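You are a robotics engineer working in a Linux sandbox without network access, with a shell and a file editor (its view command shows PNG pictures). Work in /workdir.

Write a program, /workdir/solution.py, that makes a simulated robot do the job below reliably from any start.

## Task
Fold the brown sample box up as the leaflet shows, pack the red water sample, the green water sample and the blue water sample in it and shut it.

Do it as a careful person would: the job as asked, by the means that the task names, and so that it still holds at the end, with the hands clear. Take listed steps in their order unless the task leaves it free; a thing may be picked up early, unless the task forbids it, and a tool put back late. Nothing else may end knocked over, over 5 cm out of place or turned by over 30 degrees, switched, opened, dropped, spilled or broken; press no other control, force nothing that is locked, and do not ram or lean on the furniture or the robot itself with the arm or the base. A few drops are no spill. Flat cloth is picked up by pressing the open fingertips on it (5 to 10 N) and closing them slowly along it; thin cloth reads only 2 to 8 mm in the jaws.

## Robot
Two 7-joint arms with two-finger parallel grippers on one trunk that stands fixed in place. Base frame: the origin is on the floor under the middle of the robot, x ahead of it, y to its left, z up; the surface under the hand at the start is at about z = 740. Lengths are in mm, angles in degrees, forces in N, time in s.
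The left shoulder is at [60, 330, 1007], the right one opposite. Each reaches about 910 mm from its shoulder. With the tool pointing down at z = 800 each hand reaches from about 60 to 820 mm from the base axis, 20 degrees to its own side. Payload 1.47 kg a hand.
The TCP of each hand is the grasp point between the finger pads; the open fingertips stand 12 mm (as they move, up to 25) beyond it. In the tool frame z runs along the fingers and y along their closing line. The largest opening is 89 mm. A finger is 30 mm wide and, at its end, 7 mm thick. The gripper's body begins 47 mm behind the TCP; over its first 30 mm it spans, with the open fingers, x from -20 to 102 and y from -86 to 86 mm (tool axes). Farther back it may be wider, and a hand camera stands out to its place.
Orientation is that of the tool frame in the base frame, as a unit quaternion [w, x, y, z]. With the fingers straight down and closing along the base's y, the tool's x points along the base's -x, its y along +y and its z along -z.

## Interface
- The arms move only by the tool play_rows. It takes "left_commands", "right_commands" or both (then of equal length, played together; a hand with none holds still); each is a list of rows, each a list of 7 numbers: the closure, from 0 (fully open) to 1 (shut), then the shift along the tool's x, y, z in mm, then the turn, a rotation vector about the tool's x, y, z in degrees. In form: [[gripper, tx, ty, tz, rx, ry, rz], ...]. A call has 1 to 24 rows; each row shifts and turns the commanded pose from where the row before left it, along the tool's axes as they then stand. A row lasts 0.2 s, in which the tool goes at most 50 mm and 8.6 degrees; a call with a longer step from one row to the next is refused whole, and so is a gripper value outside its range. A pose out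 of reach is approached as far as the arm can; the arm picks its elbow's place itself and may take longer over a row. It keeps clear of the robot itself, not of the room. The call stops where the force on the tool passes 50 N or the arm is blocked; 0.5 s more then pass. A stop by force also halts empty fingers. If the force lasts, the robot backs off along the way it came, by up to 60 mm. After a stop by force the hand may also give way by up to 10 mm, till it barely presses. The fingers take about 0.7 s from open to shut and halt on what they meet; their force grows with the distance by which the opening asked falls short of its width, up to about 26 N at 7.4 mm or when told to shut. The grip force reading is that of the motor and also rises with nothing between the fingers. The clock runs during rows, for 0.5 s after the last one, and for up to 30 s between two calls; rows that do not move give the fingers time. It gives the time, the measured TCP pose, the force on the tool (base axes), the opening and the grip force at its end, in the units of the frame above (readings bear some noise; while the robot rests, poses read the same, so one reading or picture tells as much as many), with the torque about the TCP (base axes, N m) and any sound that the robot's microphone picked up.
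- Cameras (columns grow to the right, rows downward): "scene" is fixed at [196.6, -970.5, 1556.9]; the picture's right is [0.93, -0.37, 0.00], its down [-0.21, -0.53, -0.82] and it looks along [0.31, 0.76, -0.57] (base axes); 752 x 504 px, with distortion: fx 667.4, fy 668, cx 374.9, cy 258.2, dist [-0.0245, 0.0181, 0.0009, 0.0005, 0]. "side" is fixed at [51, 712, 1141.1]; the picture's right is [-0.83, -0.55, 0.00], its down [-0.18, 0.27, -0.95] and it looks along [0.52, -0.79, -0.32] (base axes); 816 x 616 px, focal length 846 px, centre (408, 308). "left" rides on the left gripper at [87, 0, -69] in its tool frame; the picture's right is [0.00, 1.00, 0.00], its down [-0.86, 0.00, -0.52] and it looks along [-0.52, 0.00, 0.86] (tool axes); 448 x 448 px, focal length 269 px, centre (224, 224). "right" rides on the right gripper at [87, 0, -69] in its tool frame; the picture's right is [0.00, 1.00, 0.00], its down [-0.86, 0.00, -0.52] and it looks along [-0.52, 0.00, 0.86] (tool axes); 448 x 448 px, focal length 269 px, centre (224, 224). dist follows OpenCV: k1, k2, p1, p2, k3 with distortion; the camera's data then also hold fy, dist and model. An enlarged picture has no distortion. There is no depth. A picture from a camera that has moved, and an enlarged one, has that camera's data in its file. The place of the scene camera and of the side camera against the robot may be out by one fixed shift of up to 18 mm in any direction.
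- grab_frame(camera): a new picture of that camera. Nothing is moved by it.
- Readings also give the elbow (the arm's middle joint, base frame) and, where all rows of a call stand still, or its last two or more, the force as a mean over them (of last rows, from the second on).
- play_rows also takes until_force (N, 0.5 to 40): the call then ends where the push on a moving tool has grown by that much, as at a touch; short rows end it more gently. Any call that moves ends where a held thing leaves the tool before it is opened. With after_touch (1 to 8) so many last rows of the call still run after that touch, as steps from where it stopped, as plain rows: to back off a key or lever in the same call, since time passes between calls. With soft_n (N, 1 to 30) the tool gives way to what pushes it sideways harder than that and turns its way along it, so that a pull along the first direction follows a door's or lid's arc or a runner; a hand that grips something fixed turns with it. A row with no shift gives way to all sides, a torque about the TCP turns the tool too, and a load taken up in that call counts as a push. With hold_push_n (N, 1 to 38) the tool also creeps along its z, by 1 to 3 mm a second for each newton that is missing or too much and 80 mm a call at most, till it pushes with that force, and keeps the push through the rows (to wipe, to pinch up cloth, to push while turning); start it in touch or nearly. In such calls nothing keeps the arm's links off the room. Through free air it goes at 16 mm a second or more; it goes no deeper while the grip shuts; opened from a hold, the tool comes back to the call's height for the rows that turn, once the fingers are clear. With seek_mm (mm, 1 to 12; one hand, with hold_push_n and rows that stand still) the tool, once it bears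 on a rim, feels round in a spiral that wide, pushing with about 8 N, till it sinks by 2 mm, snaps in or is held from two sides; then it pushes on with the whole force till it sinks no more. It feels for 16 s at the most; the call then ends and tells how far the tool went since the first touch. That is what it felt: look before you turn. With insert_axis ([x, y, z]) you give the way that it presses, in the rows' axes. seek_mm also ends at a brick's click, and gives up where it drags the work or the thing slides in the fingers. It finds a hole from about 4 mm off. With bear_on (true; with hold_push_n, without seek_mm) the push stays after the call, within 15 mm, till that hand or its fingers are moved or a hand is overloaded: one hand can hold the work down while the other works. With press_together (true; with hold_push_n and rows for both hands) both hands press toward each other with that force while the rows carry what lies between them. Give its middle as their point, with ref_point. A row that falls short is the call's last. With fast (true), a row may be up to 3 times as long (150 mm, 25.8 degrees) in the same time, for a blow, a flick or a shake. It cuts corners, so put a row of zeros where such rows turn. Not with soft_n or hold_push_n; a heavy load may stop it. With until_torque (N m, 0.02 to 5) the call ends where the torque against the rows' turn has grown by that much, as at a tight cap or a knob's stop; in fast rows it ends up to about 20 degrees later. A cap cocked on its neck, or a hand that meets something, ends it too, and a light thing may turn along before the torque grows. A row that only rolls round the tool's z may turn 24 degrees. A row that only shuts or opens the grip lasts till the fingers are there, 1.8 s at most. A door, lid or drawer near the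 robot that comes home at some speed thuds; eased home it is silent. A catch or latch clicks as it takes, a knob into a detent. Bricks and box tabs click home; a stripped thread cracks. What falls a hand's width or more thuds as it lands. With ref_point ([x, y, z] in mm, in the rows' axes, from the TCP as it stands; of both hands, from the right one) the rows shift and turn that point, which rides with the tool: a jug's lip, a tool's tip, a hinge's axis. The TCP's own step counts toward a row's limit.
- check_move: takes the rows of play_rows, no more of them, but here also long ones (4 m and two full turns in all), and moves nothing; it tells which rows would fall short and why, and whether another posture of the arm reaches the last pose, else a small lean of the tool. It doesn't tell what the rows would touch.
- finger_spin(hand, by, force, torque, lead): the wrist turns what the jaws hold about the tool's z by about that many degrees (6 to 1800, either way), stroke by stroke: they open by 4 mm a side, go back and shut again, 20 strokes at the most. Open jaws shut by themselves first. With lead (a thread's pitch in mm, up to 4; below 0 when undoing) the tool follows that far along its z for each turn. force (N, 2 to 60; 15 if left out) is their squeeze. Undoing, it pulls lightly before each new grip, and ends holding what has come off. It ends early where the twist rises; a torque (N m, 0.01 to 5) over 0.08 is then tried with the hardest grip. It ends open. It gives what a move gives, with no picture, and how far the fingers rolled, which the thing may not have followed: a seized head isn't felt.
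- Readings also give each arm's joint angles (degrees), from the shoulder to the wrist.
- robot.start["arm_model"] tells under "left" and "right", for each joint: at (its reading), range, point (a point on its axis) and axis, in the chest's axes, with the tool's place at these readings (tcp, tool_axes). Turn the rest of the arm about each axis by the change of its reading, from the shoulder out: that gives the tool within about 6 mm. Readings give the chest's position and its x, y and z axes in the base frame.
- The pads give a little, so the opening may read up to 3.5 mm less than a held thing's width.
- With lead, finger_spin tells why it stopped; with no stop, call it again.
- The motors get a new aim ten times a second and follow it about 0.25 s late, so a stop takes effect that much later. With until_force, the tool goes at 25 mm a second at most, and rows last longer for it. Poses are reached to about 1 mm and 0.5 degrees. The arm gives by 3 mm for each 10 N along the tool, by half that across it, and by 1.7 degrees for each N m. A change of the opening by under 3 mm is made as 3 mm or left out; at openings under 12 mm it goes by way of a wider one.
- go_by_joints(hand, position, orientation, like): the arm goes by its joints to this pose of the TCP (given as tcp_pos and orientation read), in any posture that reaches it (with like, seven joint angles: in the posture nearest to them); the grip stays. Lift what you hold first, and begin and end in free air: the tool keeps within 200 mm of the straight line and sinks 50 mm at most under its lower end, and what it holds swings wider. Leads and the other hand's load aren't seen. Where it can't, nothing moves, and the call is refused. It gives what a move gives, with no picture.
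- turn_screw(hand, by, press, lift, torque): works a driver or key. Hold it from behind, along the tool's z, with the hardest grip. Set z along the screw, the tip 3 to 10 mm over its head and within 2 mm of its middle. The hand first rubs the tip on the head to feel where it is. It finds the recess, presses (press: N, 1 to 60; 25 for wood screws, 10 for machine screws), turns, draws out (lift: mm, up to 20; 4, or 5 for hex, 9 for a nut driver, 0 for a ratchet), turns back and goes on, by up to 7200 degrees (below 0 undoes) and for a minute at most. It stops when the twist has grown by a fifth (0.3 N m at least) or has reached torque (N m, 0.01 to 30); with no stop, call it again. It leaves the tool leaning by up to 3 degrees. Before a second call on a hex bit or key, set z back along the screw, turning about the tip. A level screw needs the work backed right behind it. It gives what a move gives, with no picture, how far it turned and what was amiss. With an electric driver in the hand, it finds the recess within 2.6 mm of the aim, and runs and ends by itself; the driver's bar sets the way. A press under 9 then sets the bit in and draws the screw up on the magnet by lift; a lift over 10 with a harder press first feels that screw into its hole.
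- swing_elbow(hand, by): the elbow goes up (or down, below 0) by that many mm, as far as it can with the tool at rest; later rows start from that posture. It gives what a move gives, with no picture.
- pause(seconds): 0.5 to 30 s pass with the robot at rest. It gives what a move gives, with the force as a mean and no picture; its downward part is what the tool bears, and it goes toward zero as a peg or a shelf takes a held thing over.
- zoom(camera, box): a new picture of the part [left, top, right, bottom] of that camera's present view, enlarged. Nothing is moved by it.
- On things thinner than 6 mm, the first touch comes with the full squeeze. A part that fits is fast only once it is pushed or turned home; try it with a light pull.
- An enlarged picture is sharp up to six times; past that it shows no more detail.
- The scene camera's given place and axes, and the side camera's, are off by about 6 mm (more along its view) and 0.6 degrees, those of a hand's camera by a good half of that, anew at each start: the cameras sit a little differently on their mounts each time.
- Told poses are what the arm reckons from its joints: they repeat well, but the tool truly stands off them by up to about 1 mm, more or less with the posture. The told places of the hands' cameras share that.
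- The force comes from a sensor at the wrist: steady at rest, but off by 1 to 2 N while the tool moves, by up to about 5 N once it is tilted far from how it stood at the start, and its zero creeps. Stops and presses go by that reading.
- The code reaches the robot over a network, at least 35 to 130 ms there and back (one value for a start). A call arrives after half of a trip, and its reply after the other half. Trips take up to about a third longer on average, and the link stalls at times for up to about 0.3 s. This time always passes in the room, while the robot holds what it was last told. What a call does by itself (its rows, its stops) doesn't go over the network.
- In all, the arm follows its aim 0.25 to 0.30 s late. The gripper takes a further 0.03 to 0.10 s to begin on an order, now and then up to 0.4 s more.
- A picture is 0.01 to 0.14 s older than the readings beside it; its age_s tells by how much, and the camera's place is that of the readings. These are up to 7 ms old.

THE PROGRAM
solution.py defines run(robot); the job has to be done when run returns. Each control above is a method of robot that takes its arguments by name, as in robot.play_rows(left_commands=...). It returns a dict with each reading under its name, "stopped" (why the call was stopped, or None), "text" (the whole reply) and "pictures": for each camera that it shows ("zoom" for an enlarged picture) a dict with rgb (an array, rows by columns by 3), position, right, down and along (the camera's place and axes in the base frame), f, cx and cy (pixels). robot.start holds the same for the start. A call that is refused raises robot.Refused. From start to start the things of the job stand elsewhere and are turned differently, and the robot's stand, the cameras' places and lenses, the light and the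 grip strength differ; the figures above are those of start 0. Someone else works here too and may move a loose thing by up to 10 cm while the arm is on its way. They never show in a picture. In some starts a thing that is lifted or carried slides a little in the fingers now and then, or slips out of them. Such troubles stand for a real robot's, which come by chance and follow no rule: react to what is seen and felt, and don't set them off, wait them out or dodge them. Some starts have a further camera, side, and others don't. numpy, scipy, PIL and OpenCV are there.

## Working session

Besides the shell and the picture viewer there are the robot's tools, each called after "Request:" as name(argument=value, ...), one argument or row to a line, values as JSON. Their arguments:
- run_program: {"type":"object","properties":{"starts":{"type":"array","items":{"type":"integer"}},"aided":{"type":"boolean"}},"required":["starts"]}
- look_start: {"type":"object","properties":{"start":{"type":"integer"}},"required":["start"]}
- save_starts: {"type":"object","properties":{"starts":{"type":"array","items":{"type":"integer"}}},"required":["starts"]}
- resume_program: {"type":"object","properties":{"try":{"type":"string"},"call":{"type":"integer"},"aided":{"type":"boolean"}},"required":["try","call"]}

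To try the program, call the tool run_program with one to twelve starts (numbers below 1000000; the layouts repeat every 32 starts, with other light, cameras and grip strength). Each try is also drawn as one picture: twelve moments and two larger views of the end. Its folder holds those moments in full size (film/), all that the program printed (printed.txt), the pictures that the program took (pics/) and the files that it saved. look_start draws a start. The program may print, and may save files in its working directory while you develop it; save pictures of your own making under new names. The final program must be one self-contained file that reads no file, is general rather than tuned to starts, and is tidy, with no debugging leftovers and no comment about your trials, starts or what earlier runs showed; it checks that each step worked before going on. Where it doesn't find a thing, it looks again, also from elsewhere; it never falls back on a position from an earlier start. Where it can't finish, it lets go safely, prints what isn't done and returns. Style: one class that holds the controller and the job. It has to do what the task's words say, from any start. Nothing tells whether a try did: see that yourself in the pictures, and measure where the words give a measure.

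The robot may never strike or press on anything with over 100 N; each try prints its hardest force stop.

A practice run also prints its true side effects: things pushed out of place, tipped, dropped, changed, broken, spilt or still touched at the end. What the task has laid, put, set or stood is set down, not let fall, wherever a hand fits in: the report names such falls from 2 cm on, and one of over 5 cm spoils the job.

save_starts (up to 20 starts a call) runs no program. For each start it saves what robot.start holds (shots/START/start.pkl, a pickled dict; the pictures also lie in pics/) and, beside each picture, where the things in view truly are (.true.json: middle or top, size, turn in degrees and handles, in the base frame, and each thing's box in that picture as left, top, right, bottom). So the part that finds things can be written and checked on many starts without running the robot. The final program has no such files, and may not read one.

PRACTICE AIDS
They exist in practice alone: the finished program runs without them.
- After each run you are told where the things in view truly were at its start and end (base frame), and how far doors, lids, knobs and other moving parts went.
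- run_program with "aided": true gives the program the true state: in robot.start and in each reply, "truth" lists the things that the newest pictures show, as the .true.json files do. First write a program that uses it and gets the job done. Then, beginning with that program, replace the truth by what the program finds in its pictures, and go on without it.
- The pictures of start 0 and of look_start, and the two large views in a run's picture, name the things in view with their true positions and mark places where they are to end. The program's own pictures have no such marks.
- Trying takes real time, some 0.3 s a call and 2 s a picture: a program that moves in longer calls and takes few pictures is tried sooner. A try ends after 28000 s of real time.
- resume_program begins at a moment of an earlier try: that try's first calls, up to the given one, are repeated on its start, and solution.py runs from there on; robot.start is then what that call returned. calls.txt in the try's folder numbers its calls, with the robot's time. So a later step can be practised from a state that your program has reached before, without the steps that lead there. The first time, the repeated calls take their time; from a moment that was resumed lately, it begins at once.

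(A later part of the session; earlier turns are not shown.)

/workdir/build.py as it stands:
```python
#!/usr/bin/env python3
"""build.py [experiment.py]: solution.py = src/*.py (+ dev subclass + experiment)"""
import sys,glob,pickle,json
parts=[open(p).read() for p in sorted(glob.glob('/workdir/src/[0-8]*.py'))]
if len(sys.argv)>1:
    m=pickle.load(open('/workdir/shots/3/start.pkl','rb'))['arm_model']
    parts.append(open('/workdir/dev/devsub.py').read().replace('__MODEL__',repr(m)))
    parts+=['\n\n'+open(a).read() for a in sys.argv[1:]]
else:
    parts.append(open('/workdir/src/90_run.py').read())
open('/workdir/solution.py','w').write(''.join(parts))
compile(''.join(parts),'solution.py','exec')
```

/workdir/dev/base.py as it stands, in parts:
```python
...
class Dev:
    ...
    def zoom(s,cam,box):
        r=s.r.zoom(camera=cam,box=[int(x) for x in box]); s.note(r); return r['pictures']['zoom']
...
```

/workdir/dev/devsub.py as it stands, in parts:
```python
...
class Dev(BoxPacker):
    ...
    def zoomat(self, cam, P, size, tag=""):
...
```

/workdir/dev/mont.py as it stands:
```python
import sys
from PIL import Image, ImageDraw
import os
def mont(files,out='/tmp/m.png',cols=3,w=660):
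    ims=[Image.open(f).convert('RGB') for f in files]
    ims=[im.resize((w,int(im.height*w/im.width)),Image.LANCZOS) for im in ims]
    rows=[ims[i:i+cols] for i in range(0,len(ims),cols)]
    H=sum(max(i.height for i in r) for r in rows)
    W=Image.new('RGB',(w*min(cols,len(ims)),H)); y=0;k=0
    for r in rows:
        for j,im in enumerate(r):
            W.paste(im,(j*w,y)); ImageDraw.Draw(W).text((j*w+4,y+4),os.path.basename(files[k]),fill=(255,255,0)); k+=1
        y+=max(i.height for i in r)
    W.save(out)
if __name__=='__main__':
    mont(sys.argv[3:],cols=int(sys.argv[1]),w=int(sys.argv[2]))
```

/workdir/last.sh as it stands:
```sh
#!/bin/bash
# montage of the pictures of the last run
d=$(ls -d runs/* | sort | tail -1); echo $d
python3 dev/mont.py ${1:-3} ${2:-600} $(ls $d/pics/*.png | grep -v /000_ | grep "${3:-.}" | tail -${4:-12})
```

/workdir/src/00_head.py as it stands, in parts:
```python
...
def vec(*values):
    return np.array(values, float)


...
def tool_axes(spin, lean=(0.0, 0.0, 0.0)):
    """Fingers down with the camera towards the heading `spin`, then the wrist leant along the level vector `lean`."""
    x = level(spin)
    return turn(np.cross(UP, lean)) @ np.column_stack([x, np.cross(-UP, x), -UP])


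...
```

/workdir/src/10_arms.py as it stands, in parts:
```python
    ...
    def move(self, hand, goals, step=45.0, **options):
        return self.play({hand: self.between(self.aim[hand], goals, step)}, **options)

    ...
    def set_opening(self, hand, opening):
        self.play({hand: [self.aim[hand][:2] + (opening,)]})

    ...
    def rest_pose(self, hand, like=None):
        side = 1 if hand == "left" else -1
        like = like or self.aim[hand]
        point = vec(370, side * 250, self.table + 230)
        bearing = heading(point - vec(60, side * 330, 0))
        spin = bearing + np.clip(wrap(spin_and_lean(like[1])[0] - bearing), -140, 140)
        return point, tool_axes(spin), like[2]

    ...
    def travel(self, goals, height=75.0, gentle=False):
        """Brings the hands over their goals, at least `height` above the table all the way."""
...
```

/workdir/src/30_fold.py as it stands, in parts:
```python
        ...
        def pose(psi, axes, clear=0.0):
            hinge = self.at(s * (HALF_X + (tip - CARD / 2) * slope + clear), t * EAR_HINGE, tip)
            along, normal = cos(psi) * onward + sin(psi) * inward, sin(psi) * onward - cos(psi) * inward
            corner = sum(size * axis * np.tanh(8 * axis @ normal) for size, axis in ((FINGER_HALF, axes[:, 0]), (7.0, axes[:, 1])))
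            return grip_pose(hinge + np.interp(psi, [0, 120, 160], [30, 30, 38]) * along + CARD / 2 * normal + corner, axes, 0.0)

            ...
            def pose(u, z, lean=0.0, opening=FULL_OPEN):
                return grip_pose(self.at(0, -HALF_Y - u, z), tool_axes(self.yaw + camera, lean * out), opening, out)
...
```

Request:
run_program(
  starts=[3],
  aided=true,
)

```text
start 3: the program ran to its end; ended at 232 s after 134 calls; force stops 0; side effects: none; picture: runs/023_start3/film.png
truly, at the start (base frame, mm): brown sample box middle [411.0, -29.0, 741.0], turned -90.0 degrees; red water sample middle [525.0, -215.0, 754.0], turned 37.0 degrees; brown sample box inside top [412.0, -29.0, 743.0], turned -90.0 degrees; green water sample middle [722.0, -172.0, 754.0], turned 161.0 degrees; blue water sample middle [650.0, 210.0, 754.0], turned 4.0 degrees; brown sample box right side middle [411.0, -132.0, 741.0], turned to 0.0 degrees (shut 90.0, open 0.0); brown sample box right back ear middle [498.0, -132.0, 741.0], turned to 0.0 degrees (shut 90.0, open 0.0); brown sample box right front ear middle [320.0, -132.0, 741.0], turned to -0.0 degrees (shut 90.0, open 0.0); brown sample box left side middle [411.0, 74.0, 741.0], turned to 0.0 degrees (shut 90.0, open 0.0); brown sample box left front ear middle [320.0, 74.0, 741.0], turned to -0.0 degrees (shut 90.0, open 0.0); brown sample box right lid wing middle [585.0, -122.0, 741.0], turned to 0.0 degrees (shut 90.0, open 0.0); brown sample box left back ear middle [498.0, 74.0, 741.0], turned to 0.0 degrees (shut 90.0, open 0.0); brown sample box front wall middle [322.0, -29.0, 741.0], turned to -0.0 degrees (shut 90.0, open 0.0); brown sample box back wall middle [499.0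, -29.0, 741.0], turned to -0.0 degrees (shut 90.0, open 0.0); brown sample box wall top middle [298.0, -29.0, 741.0], turned to -0.0 degrees (shut 90.0, open 0.0); brown sample box inner wall middle [273.0, -29.0, 741.0], turned to -0.0 degrees (shut 90.0, open 0.0)
truly, at the end (base frame, mm): brown sample box middle [432.0, -33.0, 742.0], turned -88.0 degrees; red water sample middle [525.0, -215.0, 754.0], turned 37.0 degrees; brown sample box inside top [434.0, -33.0, 743.0], turned -88.0 degrees; green water sample middle [722.0, -172.0, 754.0], turned 161.0 degrees; blue water sample middle [650.0, 210.0, 754.0], turned 4.0 degrees; brown sample box right front ear middle [346.0, -139.0, 742.0], turned to 0.6 degrees (shut 90.0, open 0.0); brown sample box right side middle [436.0, -136.0, 742.0], turned to 0.5 degrees (shut 90.0, open 0.0); brown sample box inner wall middle [363.0, -35.0, 786.0], turned to 27.8 degrees (shut 90.0, open 0.0); brown sample box wall top middle [341.0, -36.0, 777.0], turned to 84.7 degrees (shut 90.0, open 0.0); brown sample box left side middle [429.0, 50.0, 763.0], turned to 86.2 degrees (shut 90.0, open 0.0); brown sample box right back ear middle [523.0, -132.0, 743.0], turned to 1.3 degrees (shut 90.0, open 0.0); brown sample box front wall middle [352.0, -36.0, 758.0], turned to 50.9 degrees (shut 90.0, open 0.0); brown sample box left front ear middle [365.0, 21.0, 765.0], turned to 87.1 degrees (shut 90.0, open 0.0); brown sample box left back ear middle [495.0, 28.0, 765.0], turned to 85.4 degrees (shut 90.0, open 0.0); brown sample box back wall middle [520.0, -29.0, 742.0], turned to -0.9 degrees (shut 90.0, open 0.0); brown sample box right lid wing middle [609.0, -119.0, 742.0], turned to 0.3 degrees (shut 90.0,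 open 0.0)
truly, parts that move: brown sample box right side turns from 90 (shut) to 0 (open) degrees: 0 at the start, 0 to 0.5 on the way, 0.5 at the end; brown sample box right back ear turns from 90 (shut) to 0 (open) degrees: 0 at the start, 0 to 4.5 on the way, 1.3 at the end; brown sample box right front ear turns from 90 (shut) to 0 (open) degrees: -0 at the start, -0 to 0.6 on the way, 0.6 at the end; brown sample box left side turns from 90 (shut) to 0 (open) degrees: 0 at the start, 0 to 140.5 on the way, 86.2 at the end; brown sample box left front ear turns from 90 (shut) to 0 (open) degrees: -0 at the start, -12.9 to 170.5 on the way, 87.1 at the end; brown sample box right lid wing turns from 90 (shut) to 0 (open) degrees: 0 at the start, 0 to 0.3 on the way, 0.3 at the end; brown sample box left back ear turns from 90 (shut) to 0 (open) degrees: 0 at the start, -12.9 to 167.3 on the way, 85.4 at the end; brown sample box front wall turns from 90 (shut) to 0 (open) degrees: -0 at the start, -0 to 88.8 on the way, 50.9 at the end
3
[175] pair 30 left 0 right 20
[179] drift [ 2.6  1.4 -0. ]
[185] bite l p [   1.3 -124.8   24.7] e [-0.1 -3.1  0.5] F [-1.2 -7.5  4.3] w 0.0 0.0 g 22.2
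[185] floor 0.24228382967123707 crease -3.4720129570902643 drift -2.59945198941839
[187] row99 l p [   1.3 -120.5   44.9] e [-0.1 -6.4 -1.6] F [ -0.3 -11.9   1. ] w 0.0 0.0 g 22.3
[187]  box [429.0, -28.0, 747.0] -89.0 5 Ls=79 Lf=88 Lb=86 Rb=4 A=7 B=91 C=3 D=5
[189] rest box [429.0, -28.0, 741.0] -89.0 0 Ls=79 Lf=88 Lb=86 Rb=1 A=1 B=87 C=3
[193] row99 l p [   1.1 -103.6   58.7] e [-0.3 -4.3 -0.4] F [-1.4 -8.2  4.2] w 0.0 0.0 g 21.6
[193]  box [431.0, -28.0, 741.0] -89.0 0 Ls=79 Lf=88 Lb=86 Rb=1 A=51 B=90 C=3
[194] row99 l p [  2.4 -81.7  67.4] e [ 1.   1.2 15.8] F [-11.3  -9.4  34.4] w 0.0 0.0 g 21.8
[194]  box [432.0, -29.0, 741.0] -88.0 0 Ls=80 Lf=106 Lb=86 Rb=1 A=82 B=79 C=2
[201] free box [429.0, -31.0, 742.0] -88.0 0 Ls=80 Lf=88 Lb=85 Rb=1 A=41 B=82 C=2
[201] pair 29 right 1 left 26
[209] drift [ 2.6 -3.  -0. ]
[212] row99 r p [  0.7 -51.5  53.5] e [ 0.7 -0.2 -0.2] F [ 0.2 -1.2 -0.1] w 88.9 88.9 g 0.7
[212]  box [432.0, -33.0, 742.0] -88.0 0 Ls=80 Lf=88 A=55 B=82 C=2
[214] row99 r p [  0.3 -37.3  65.3] e [ 0.3 -1.8 -0.4] F [ 1.2 -3.9  0.1] w 88.9 88.9 g 0.5
[214]  box [433.0, -33.0, 744.0] -88.0 2 Ls=80 Lf=100 A=80 B=79 C=2 D=2
[217] STOP stopped in row 9 (right hand): the held thing left the tool; the commanded pose is now the measured one
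[217] row99 r p [  1.  -61.1  65. ] e [0. 0. 0.] F [ 0.4 -1.3  0.1] w 44.1 45.0 g 0.4
[217]  box [435.0, -33.0, 744.0] -88.0 2 Ls=87 Lf=93 A=80 B=88 C=3 D=2
[219] row99 r p [  0.1 -56.4  58.6] e [0.1 0.4 1.5] F [ 1.9 -2.3  3.1] w 36.0 36.0 g 1.7
[219]  box [434.0, -33.0, 741.0] -88.0 0 Ls=91 Lf=97 A=86 B=96 C=8
[221] STOP stopped in row 4 (right hand): the held thing left the tool; the commanded pose is now the measured one
[221] row99 r p [ -0.8 -52.9  52.6] e [0. 0. 0.] F [0.7 0.2 0.3] w 27.6 27.0 g 2.9
[221]  box [435.0, -33.0, 742.0] -88.0 0 Ls=92 Lf=92 A=88 B=99 C=33
[223] row99 r p [ -1.2 -57.7  50.4] e [-1.2  2.3  3.4] F [0.  1.1 5.8] w 17.1 16.0 g 3.5
[223]  box [435.0, -33.0, 741.0] -88.0 0 Ls=92 Lf=90 A=89 B=99 C=57
[224] row99 r p [ -0.9 -58.7  50.5] e [-0.9  6.3  3.8] F [-0.6 10.6  1.6] w 16.8 6.0 g 22.9
[224]  box [435.0, -33.0, 742.0] -88.0 0 Ls=92 Lf=90 A=88 B=99 C=59 D=-1 L=1
[227] free box [432.0, -33.0, 742.0] -88.0 0 Ls=86 Lf=87 Rf=1 A=51 B=85 C=28 D=-1 L=1
[232]  box [432.0, -33.0, 742.0] -88.0 0 Ls=86 Lf=87 Rf=1 Lb=85 Rb=1 A=51 B=85 C=28 D=-1
```

```bash
cd /workdir; cat $(ls -d runs/* | tail -1)/printed.txt | cut -c1-330 | grep -v row99 | head -62
```

```text
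[0]  box [411.0, -29.0, 741.0] -90.0 0 
[0] pair 23 right 1 left 8
[7] drift [ 0.6 -0.5 -0. ]
[11] bite r p [138.5  -0.5  24.5] e [3.2 0.1 0.2] F [ 5.6 -1.5  5.6] w 0.0 0.0 g 21.9
[11] floor 0.3422838296712598 crease -0.28830611807579487 drift 0.5389388757344875
[15] rest box [412.0, -29.0, 741.0] -90.0 0 
[40] free box [412.0, -29.0, 742.0] -90.0 0 
[40] pair 25 left 0 right 20
[47] drift [ 0.7 -0.1 -0. ]
[51] bite l p [-138.8   -0.6   24.6] e [-3.5  0.1  0.5] F [-7.4 -1.2  3.5] w 0.0 0.0 g 21.6
[51] floor 0.14228382967121433 crease -0.588306118075792 drift -0.06106112426550685
[55] rest box [413.0, -29.0, 741.0] -90.0 0 Ls=3
[80] free box [414.0, -30.0, 741.0] -90.0 0 Ls=84 Lf=-1 Lb=-1
[80] pair 20 right 0 left 13
[86] drift [ 1.6 -0.6 -0. ]
[94] free box [415.0, -30.0, 742.0] -90.0 0 Lb=-1
[94] pair 28 left 1 right 3
[101] drift [ 2.3  0.  -0. ]
[110] free box [417.0, -31.0, 742.0] -90.0 0 Ls=79 Lf=88 Lb=-1
[110] pair 27 right 0 left 45
[117] drift [ 0.5 -0.9 -0. ]
[126] free box [418.0, -32.0, 742.0] -90.0 0 Ls=79 Lf=88
[126] pair 26 left 0 right 47
[133] drift [ 1.9  0.2 -0. ]
[142] free box [418.0, -31.0, 741.0] -90.0 0 Ls=79 Lf=88 Lb=86
[142] pair 29 left 0 right 32
[150] drift [ 2.8  1.3 -0. ]
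[156] bite l p [   0.4 -171.6   23.8] e [-0.9 -2.3  0.8] F [-0.4 -5.2  0.7] w 0.0 0.0 g 21.4
[156] floor -1.0 crease -4.488306118075819 drift -2.7610611242654954
[158]  box [424.0, -29.0, 741.0] -89.0 0 Ls=79 Lf=88 Lb=86 Rb=1 A=8 B=12 C=12
[160] rest box [424.0, -29.0, 741.0] -89.0 0 Ls=79 Lf=88 Lb=86 Rb=1 B=1 C=1
[164]  box [425.0, -30.0, 741.0] -89.0 0 Ls=79 Lf=88 Lb=86 Rb=1 B=44 C=15
[168]  box [425.0, -30.0, 741.0] -89.0 0 Ls=79 Lf=98 Lb=86 Rb=1 B=152 C=10
[175] free box [423.0, -30.0, 742.0] -89.0 0 Ls=79 Lf=88 Lb=86 Rb=1 B=87 C=3
[175] pair 30 left 0 right 20
[179] drift [ 2.6  1.4 -0. ]
[185] bite l p [   1.3 -124.8   24.7] e [-0.1 -3.1  0.5] F [-1.2 -7.5  4.3] w 0.0 0.0 g 22.2
[185] floor 0.24228382967123707 crease -3.4720129570902643 drift -2.59945198941839
[187]  box [429.0, -28.0, 747.0] -89.0 5 Ls=79 Lf=88 Lb=86 Rb=4 A=7 B=91 C=3 D=5
[189] rest box [429.0, -28.0, 741.0] -89.0 0 Ls=79 Lf=88 Lb=86 Rb=1 A=1 B=87 C=3
[193]  box [431.0, -28.0, 741.0] -89.0 0 Ls=79 Lf=88 Lb=86 Rb=1 A=51 B=90 C=3
[194]  box [432.0, -29.0, 741.0] -88.0 0 Ls=80 Lf=106 Lb=86 Rb=1 A=82 B=79 C=2
[201] free box [429.0, -31.0, 742.0] -88.0 0 Ls=80 Lf=88 Lb=85 Rb=1 A=41 B=82 C=2
[201] pair 29 right 1 left 26
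[209] drift [ 2.6 -3.  -0. ]
[212]  box [432.0, -33.0, 742.0] -88.0 0 Ls=80 Lf=88 A=55 B=82 C=2
[214]  box [433.0, -33.0, 744.0] -88.0 2 Ls=80 Lf=100 A=80 B=79 C=2 D=2
[217] STOP stopped in row 9 (right hand): the held thing left the tool; the commanded pose is now the measured one
[217]  box [435.0, -33.0, 744.0] -88.0 2 Ls=87 Lf=93 A=80 B=88 C=3 D=2
[219]  box [434.0, -33.0, 741.0] -88.0 0 Ls=91 Lf=97 A=86 B=96 C=8
[221] STOP stopped in row 4 (right hand): the held thing left the tool; the commanded pose is now the measured one
[221]  box [435.0, -33.0, 742.0] -88.0 0 Ls=92 Lf=92 A=88 B=99 C=33
[223]  box [435.0, -33.0, 741.0] -88.0 0 Ls=92 Lf=90 A=89 B=99 C=57
[224]  box [435.0, -33.0, 742.0] -88.0 0 Ls=92 Lf=90 A=88 B=99 C=59 D=-1 L=1
[227] free box [432.0, -33.0, 742.0] -88.0 0 Ls=86 Lf=87 Rf=1 A=51 B=85 C=28 D=-1 L=1
[232]  box [432.0, -33.0, 742.0] -88.0 0 Ls=86 Lf=87 Rf=1 Lb=85 Rb=1 A=51 B=85 C=28 D=-1
```

```bash
cd /workdir; cat > exp/e2.py <<'E'
def run(robot):
    d = Dev(robot)
    # left fingers in front of the right camera, seen along their closing line
    R = tool_axes(270)
    pr = vec(430, -130, 900)
    cam = pr + R @ vec(87, 0, -69); along = R @ vec(-0.515, 0, 0.857)
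    d.travel({'right': (pr, R, 88.9), 'left': d.rest_pose('left')})
    d.move('right', [(pr, R, 88.9)])
    robot.zoom(camera='right', box=[295, 200, 375, 280])
    robot.zoom(camera='right', box=[295, 250, 375, 330])
    d.set_opening('left', 0.0)
    d.zoomat('scene', d.pose('left')[0], 90)
    d.zoomat('side', d.pose('left')[0], 90)
E
./build.py exp/e2.py
```

```text
(no output)
```

Request:
run_program(
  starts=[3],
  aided=true,
)

```text
start 3: the program ran to its end; ended at 6 s after 7 calls; force stops 0; side effects: none; picture: runs/024_start3/film.png
truly, at the start (base frame, mm): brown sample box middle [411.0, -29.0, 741.0], turned -90.0 degrees; red water sample middle [525.0, -215.0, 754.0], turned 37.0 degrees; brown sample box inside top [412.0, -29.0, 743.0], turned -90.0 degrees; green water sample middle [722.0, -172.0, 754.0], turned 161.0 degrees; blue water sample middle [650.0, 210.0, 754.0], turned 4.0 degrees; brown sample box right side middle [411.0, -132.0, 741.0], turned to 0.0 degrees (shut 90.0, open 0.0); brown sample box right back ear middle [498.0, -132.0, 741.0], turned to 0.0 degrees (shut 90.0, open 0.0); brown sample box right front ear middle [320.0, -132.0, 741.0], turned to -0.0 degrees (shut 90.0, open 0.0); brown sample box left side middle [411.0, 74.0, 741.0], turned to 0.0 degrees (shut 90.0, open 0.0); brown sample box left front ear middle [320.0, 74.0, 741.0], turned to -0.0 degrees (shut 90.0, open 0.0); brown sample box right lid wing middle [585.0, -122.0, 741.0], turned to 0.0 degrees (shut 90.0, open 0.0); brown sample box left back ear middle [498.0, 74.0, 741.0], turned to 0.0 degrees (shut 90.0, open 0.0); brown sample box front wall middle [322.0, -29.0, 741.0], turned to -0.0 degrees (shut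 90.0, open 0.0); brown sample box back wall middle [499.0, -29.0, 741.0], turned to -0.0 degrees (shut 90.0, open 0.0); brown sample box wall top middle [298.0, -29.0, 741.0], turned to -0.0 degrees (shut 90.0, open 0.0); brown sample box inner wall middle [273.0, -29.0, 741.0], turned to -0.0 degrees (shut 90.0, open 0.0)
truly, at the end (base frame, mm): brown sample box middle [411.0, -29.0, 741.0], turned -90.0 degrees; red water sample middle [525.0, -215.0, 754.0], turned 37.0 degrees; brown sample box inside top [412.0, -29.0, 743.0], turned -90.0 degrees; green water sample middle [722.0, -172.0, 754.0], turned 161.0 degrees; blue water sample middle [650.0, 210.0, 754.0], turned 4.0 degrees; brown sample box right side middle [411.0, -132.0, 741.0], turned to 0.0 degrees (shut 90.0, open 0.0); brown sample box right back ear middle [498.0, -132.0, 741.0], turned to 0.0 degrees (shut 90.0, open 0.0); brown sample box right front ear middle [320.0, -132.0, 741.0], turned to -0.0 degrees (shut 90.0, open 0.0); brown sample box back wall middle [499.0, -29.0, 741.0], turned to -0.0 degrees (shut 90.0, open 0.0); brown sample box front wall middle [322.0, -29.0, 741.0], turned to -0.0 degrees (shut 90.0, open 0.0); brown sample box right lid wing middle [585.0, -122.0, 741.0], turned to 0.0 degrees (shut 90.0, open 0.0); brown sample box wall top middle [298.0, -29.0, 741.0], turned to -0.0 degrees (shut 90.0, open 0.0); brown sample box lid middle [582.0, -29.0, 741.0], turned to -0.0 degrees (shut 90.0, open 0.0); brown sample box inner wall middle [273.0, -29.0, 741.0], turned to -0.0 degrees (shut 90.0, open 0.0); brown sample box left side middle [411.0, 74.0, 741.0], turned to 0.0 degrees (shut 90.0, open 0.0); brown sample box left back ear middle [498.0, 74.0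, 741.0], turned to 0.0 degrees (shut 90.0, open 0.0)
truly, parts that move: brown sample box right side turns from 90 (shut) to 0 (open) degrees: 0 at the start, 0 to 0 on the way, 0 at the end; brown sample box right back ear turns from 90 (shut) to 0 (open) degrees: 0 at the start, 0 to 0 on the way, 0 at the end; brown sample box right front ear turns from 90 (shut) to 0 (open) degrees: -0 at the start, -0 to -0 on the way, -0 at the end; brown sample box left side turns from 90 (shut) to 0 (open) degrees: 0 at the start, 0 to 0 on the way, 0 at the end; brown sample box left front ear turns from 90 (shut) to 0 (open) degrees: -0 at the start, -0 to -0 on the way, -0 at the end; brown sample box right lid wing turns from 90 (shut) to 0 (open) degrees: 0 at the start, 0 to 0 on the way, 0 at the end; brown sample box left back ear turns from 90 (shut) to 0 (open) degrees: 0 at the start, 0 to 0 on the way, 0 at the end; brown sample box front wall turns from 90 (shut) to 0 (open) degrees: -0 at the start, -0 to -0 on the way, -0 at the end
[6]  box [411.0, -29.0, 741.0] -90.0 0 
[6]  box [411.0, -29.0, 741.0] -90.0 0
```

```bash
cd /workdir; ./last.sh 2 600 zoom 4
```

```text
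runs/024_start3
```

View /tmp/m.png

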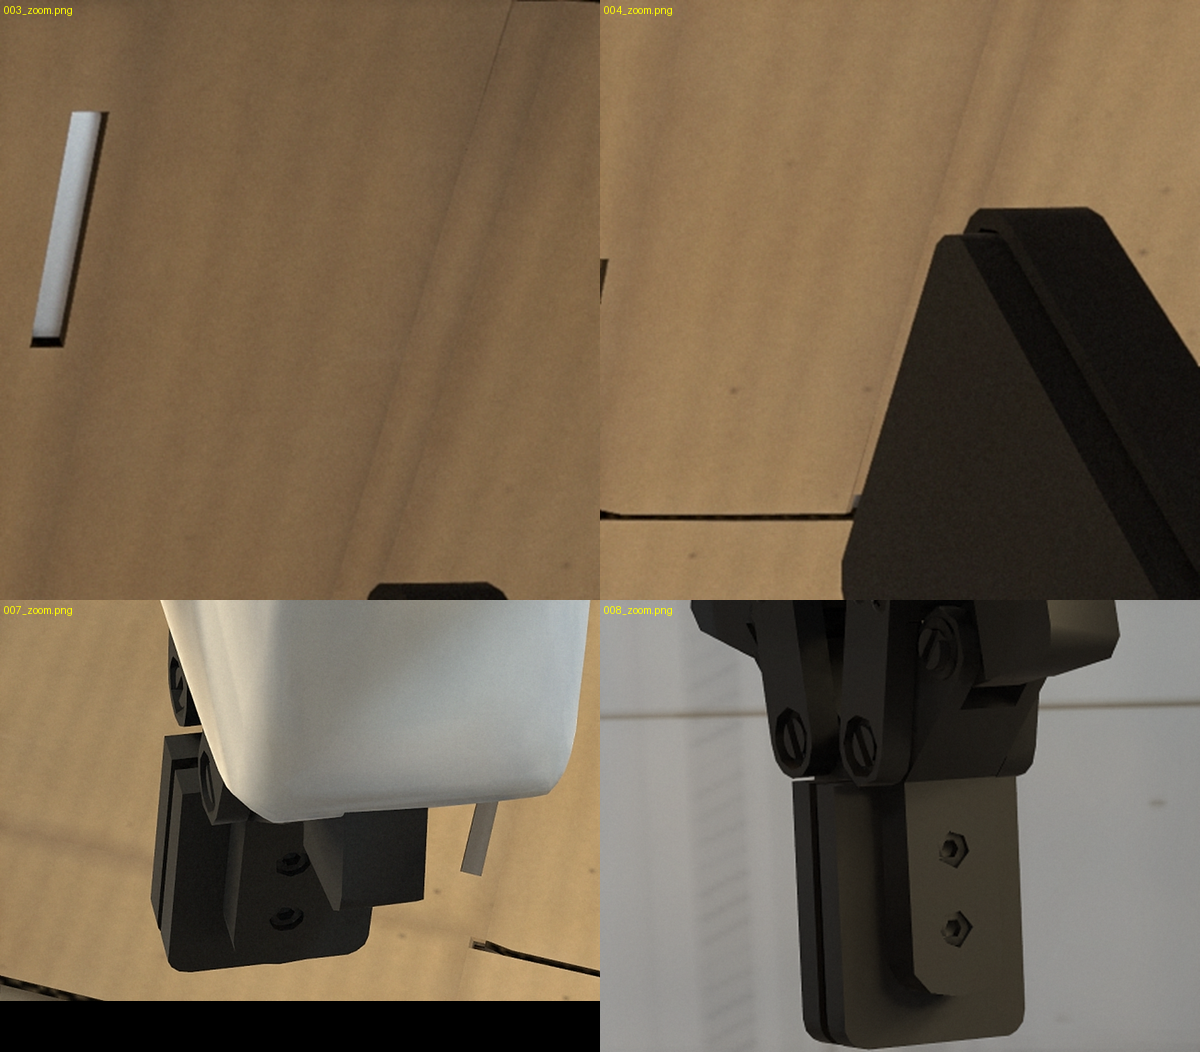

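```bash
cd /workdir; ls; cat build.py; wc -l src/* dev/* exp/*
```

```text
build.py
dev
exp
last.sh
mk.sh
pics
runs
shots
solution.py
src
start0
truth.py
#!/usr/bin/env python3
"""build.py [experiment.py]: solution.py = src/*.py (+ dev subclass + experiment)"""
import sys,glob,pickle,json
parts=[open(p).read() for p in sorted(glob.glob('/workdir/src/[0-8]*.py'))]
if len(sys.argv)>1:
    m=pickle.load(open('/workdir/shots/3/start.pkl','rb'))['arm_model']
    parts.append(open('/workdir/dev/devsub.py').read().replace('__MODEL__',repr(m)))
    parts+=['\n\n'+open(a).read() for a in sys.argv[1:]]
else:
    parts.append(open('/workdir/src/90_run.py').read())
open('/workdir/solution.py','w').write(''.join(parts))
compile(''.join(parts),'solution.py','exec')
  144 src/00_head.py
  276 src/10_arms.py
  180 src/30_fold.py
   91 dev/base.py
   94 dev/devsub.py
   15 dev/e1.py
   18 dev/e2.py
   23 dev/e3.py
   42 dev/e4.py
   16 dev/e5.py
   16 dev/mont.py
   19 dev/vis.py
   14 exp/e1.py
   13 exp/e2.py
  961 total
```

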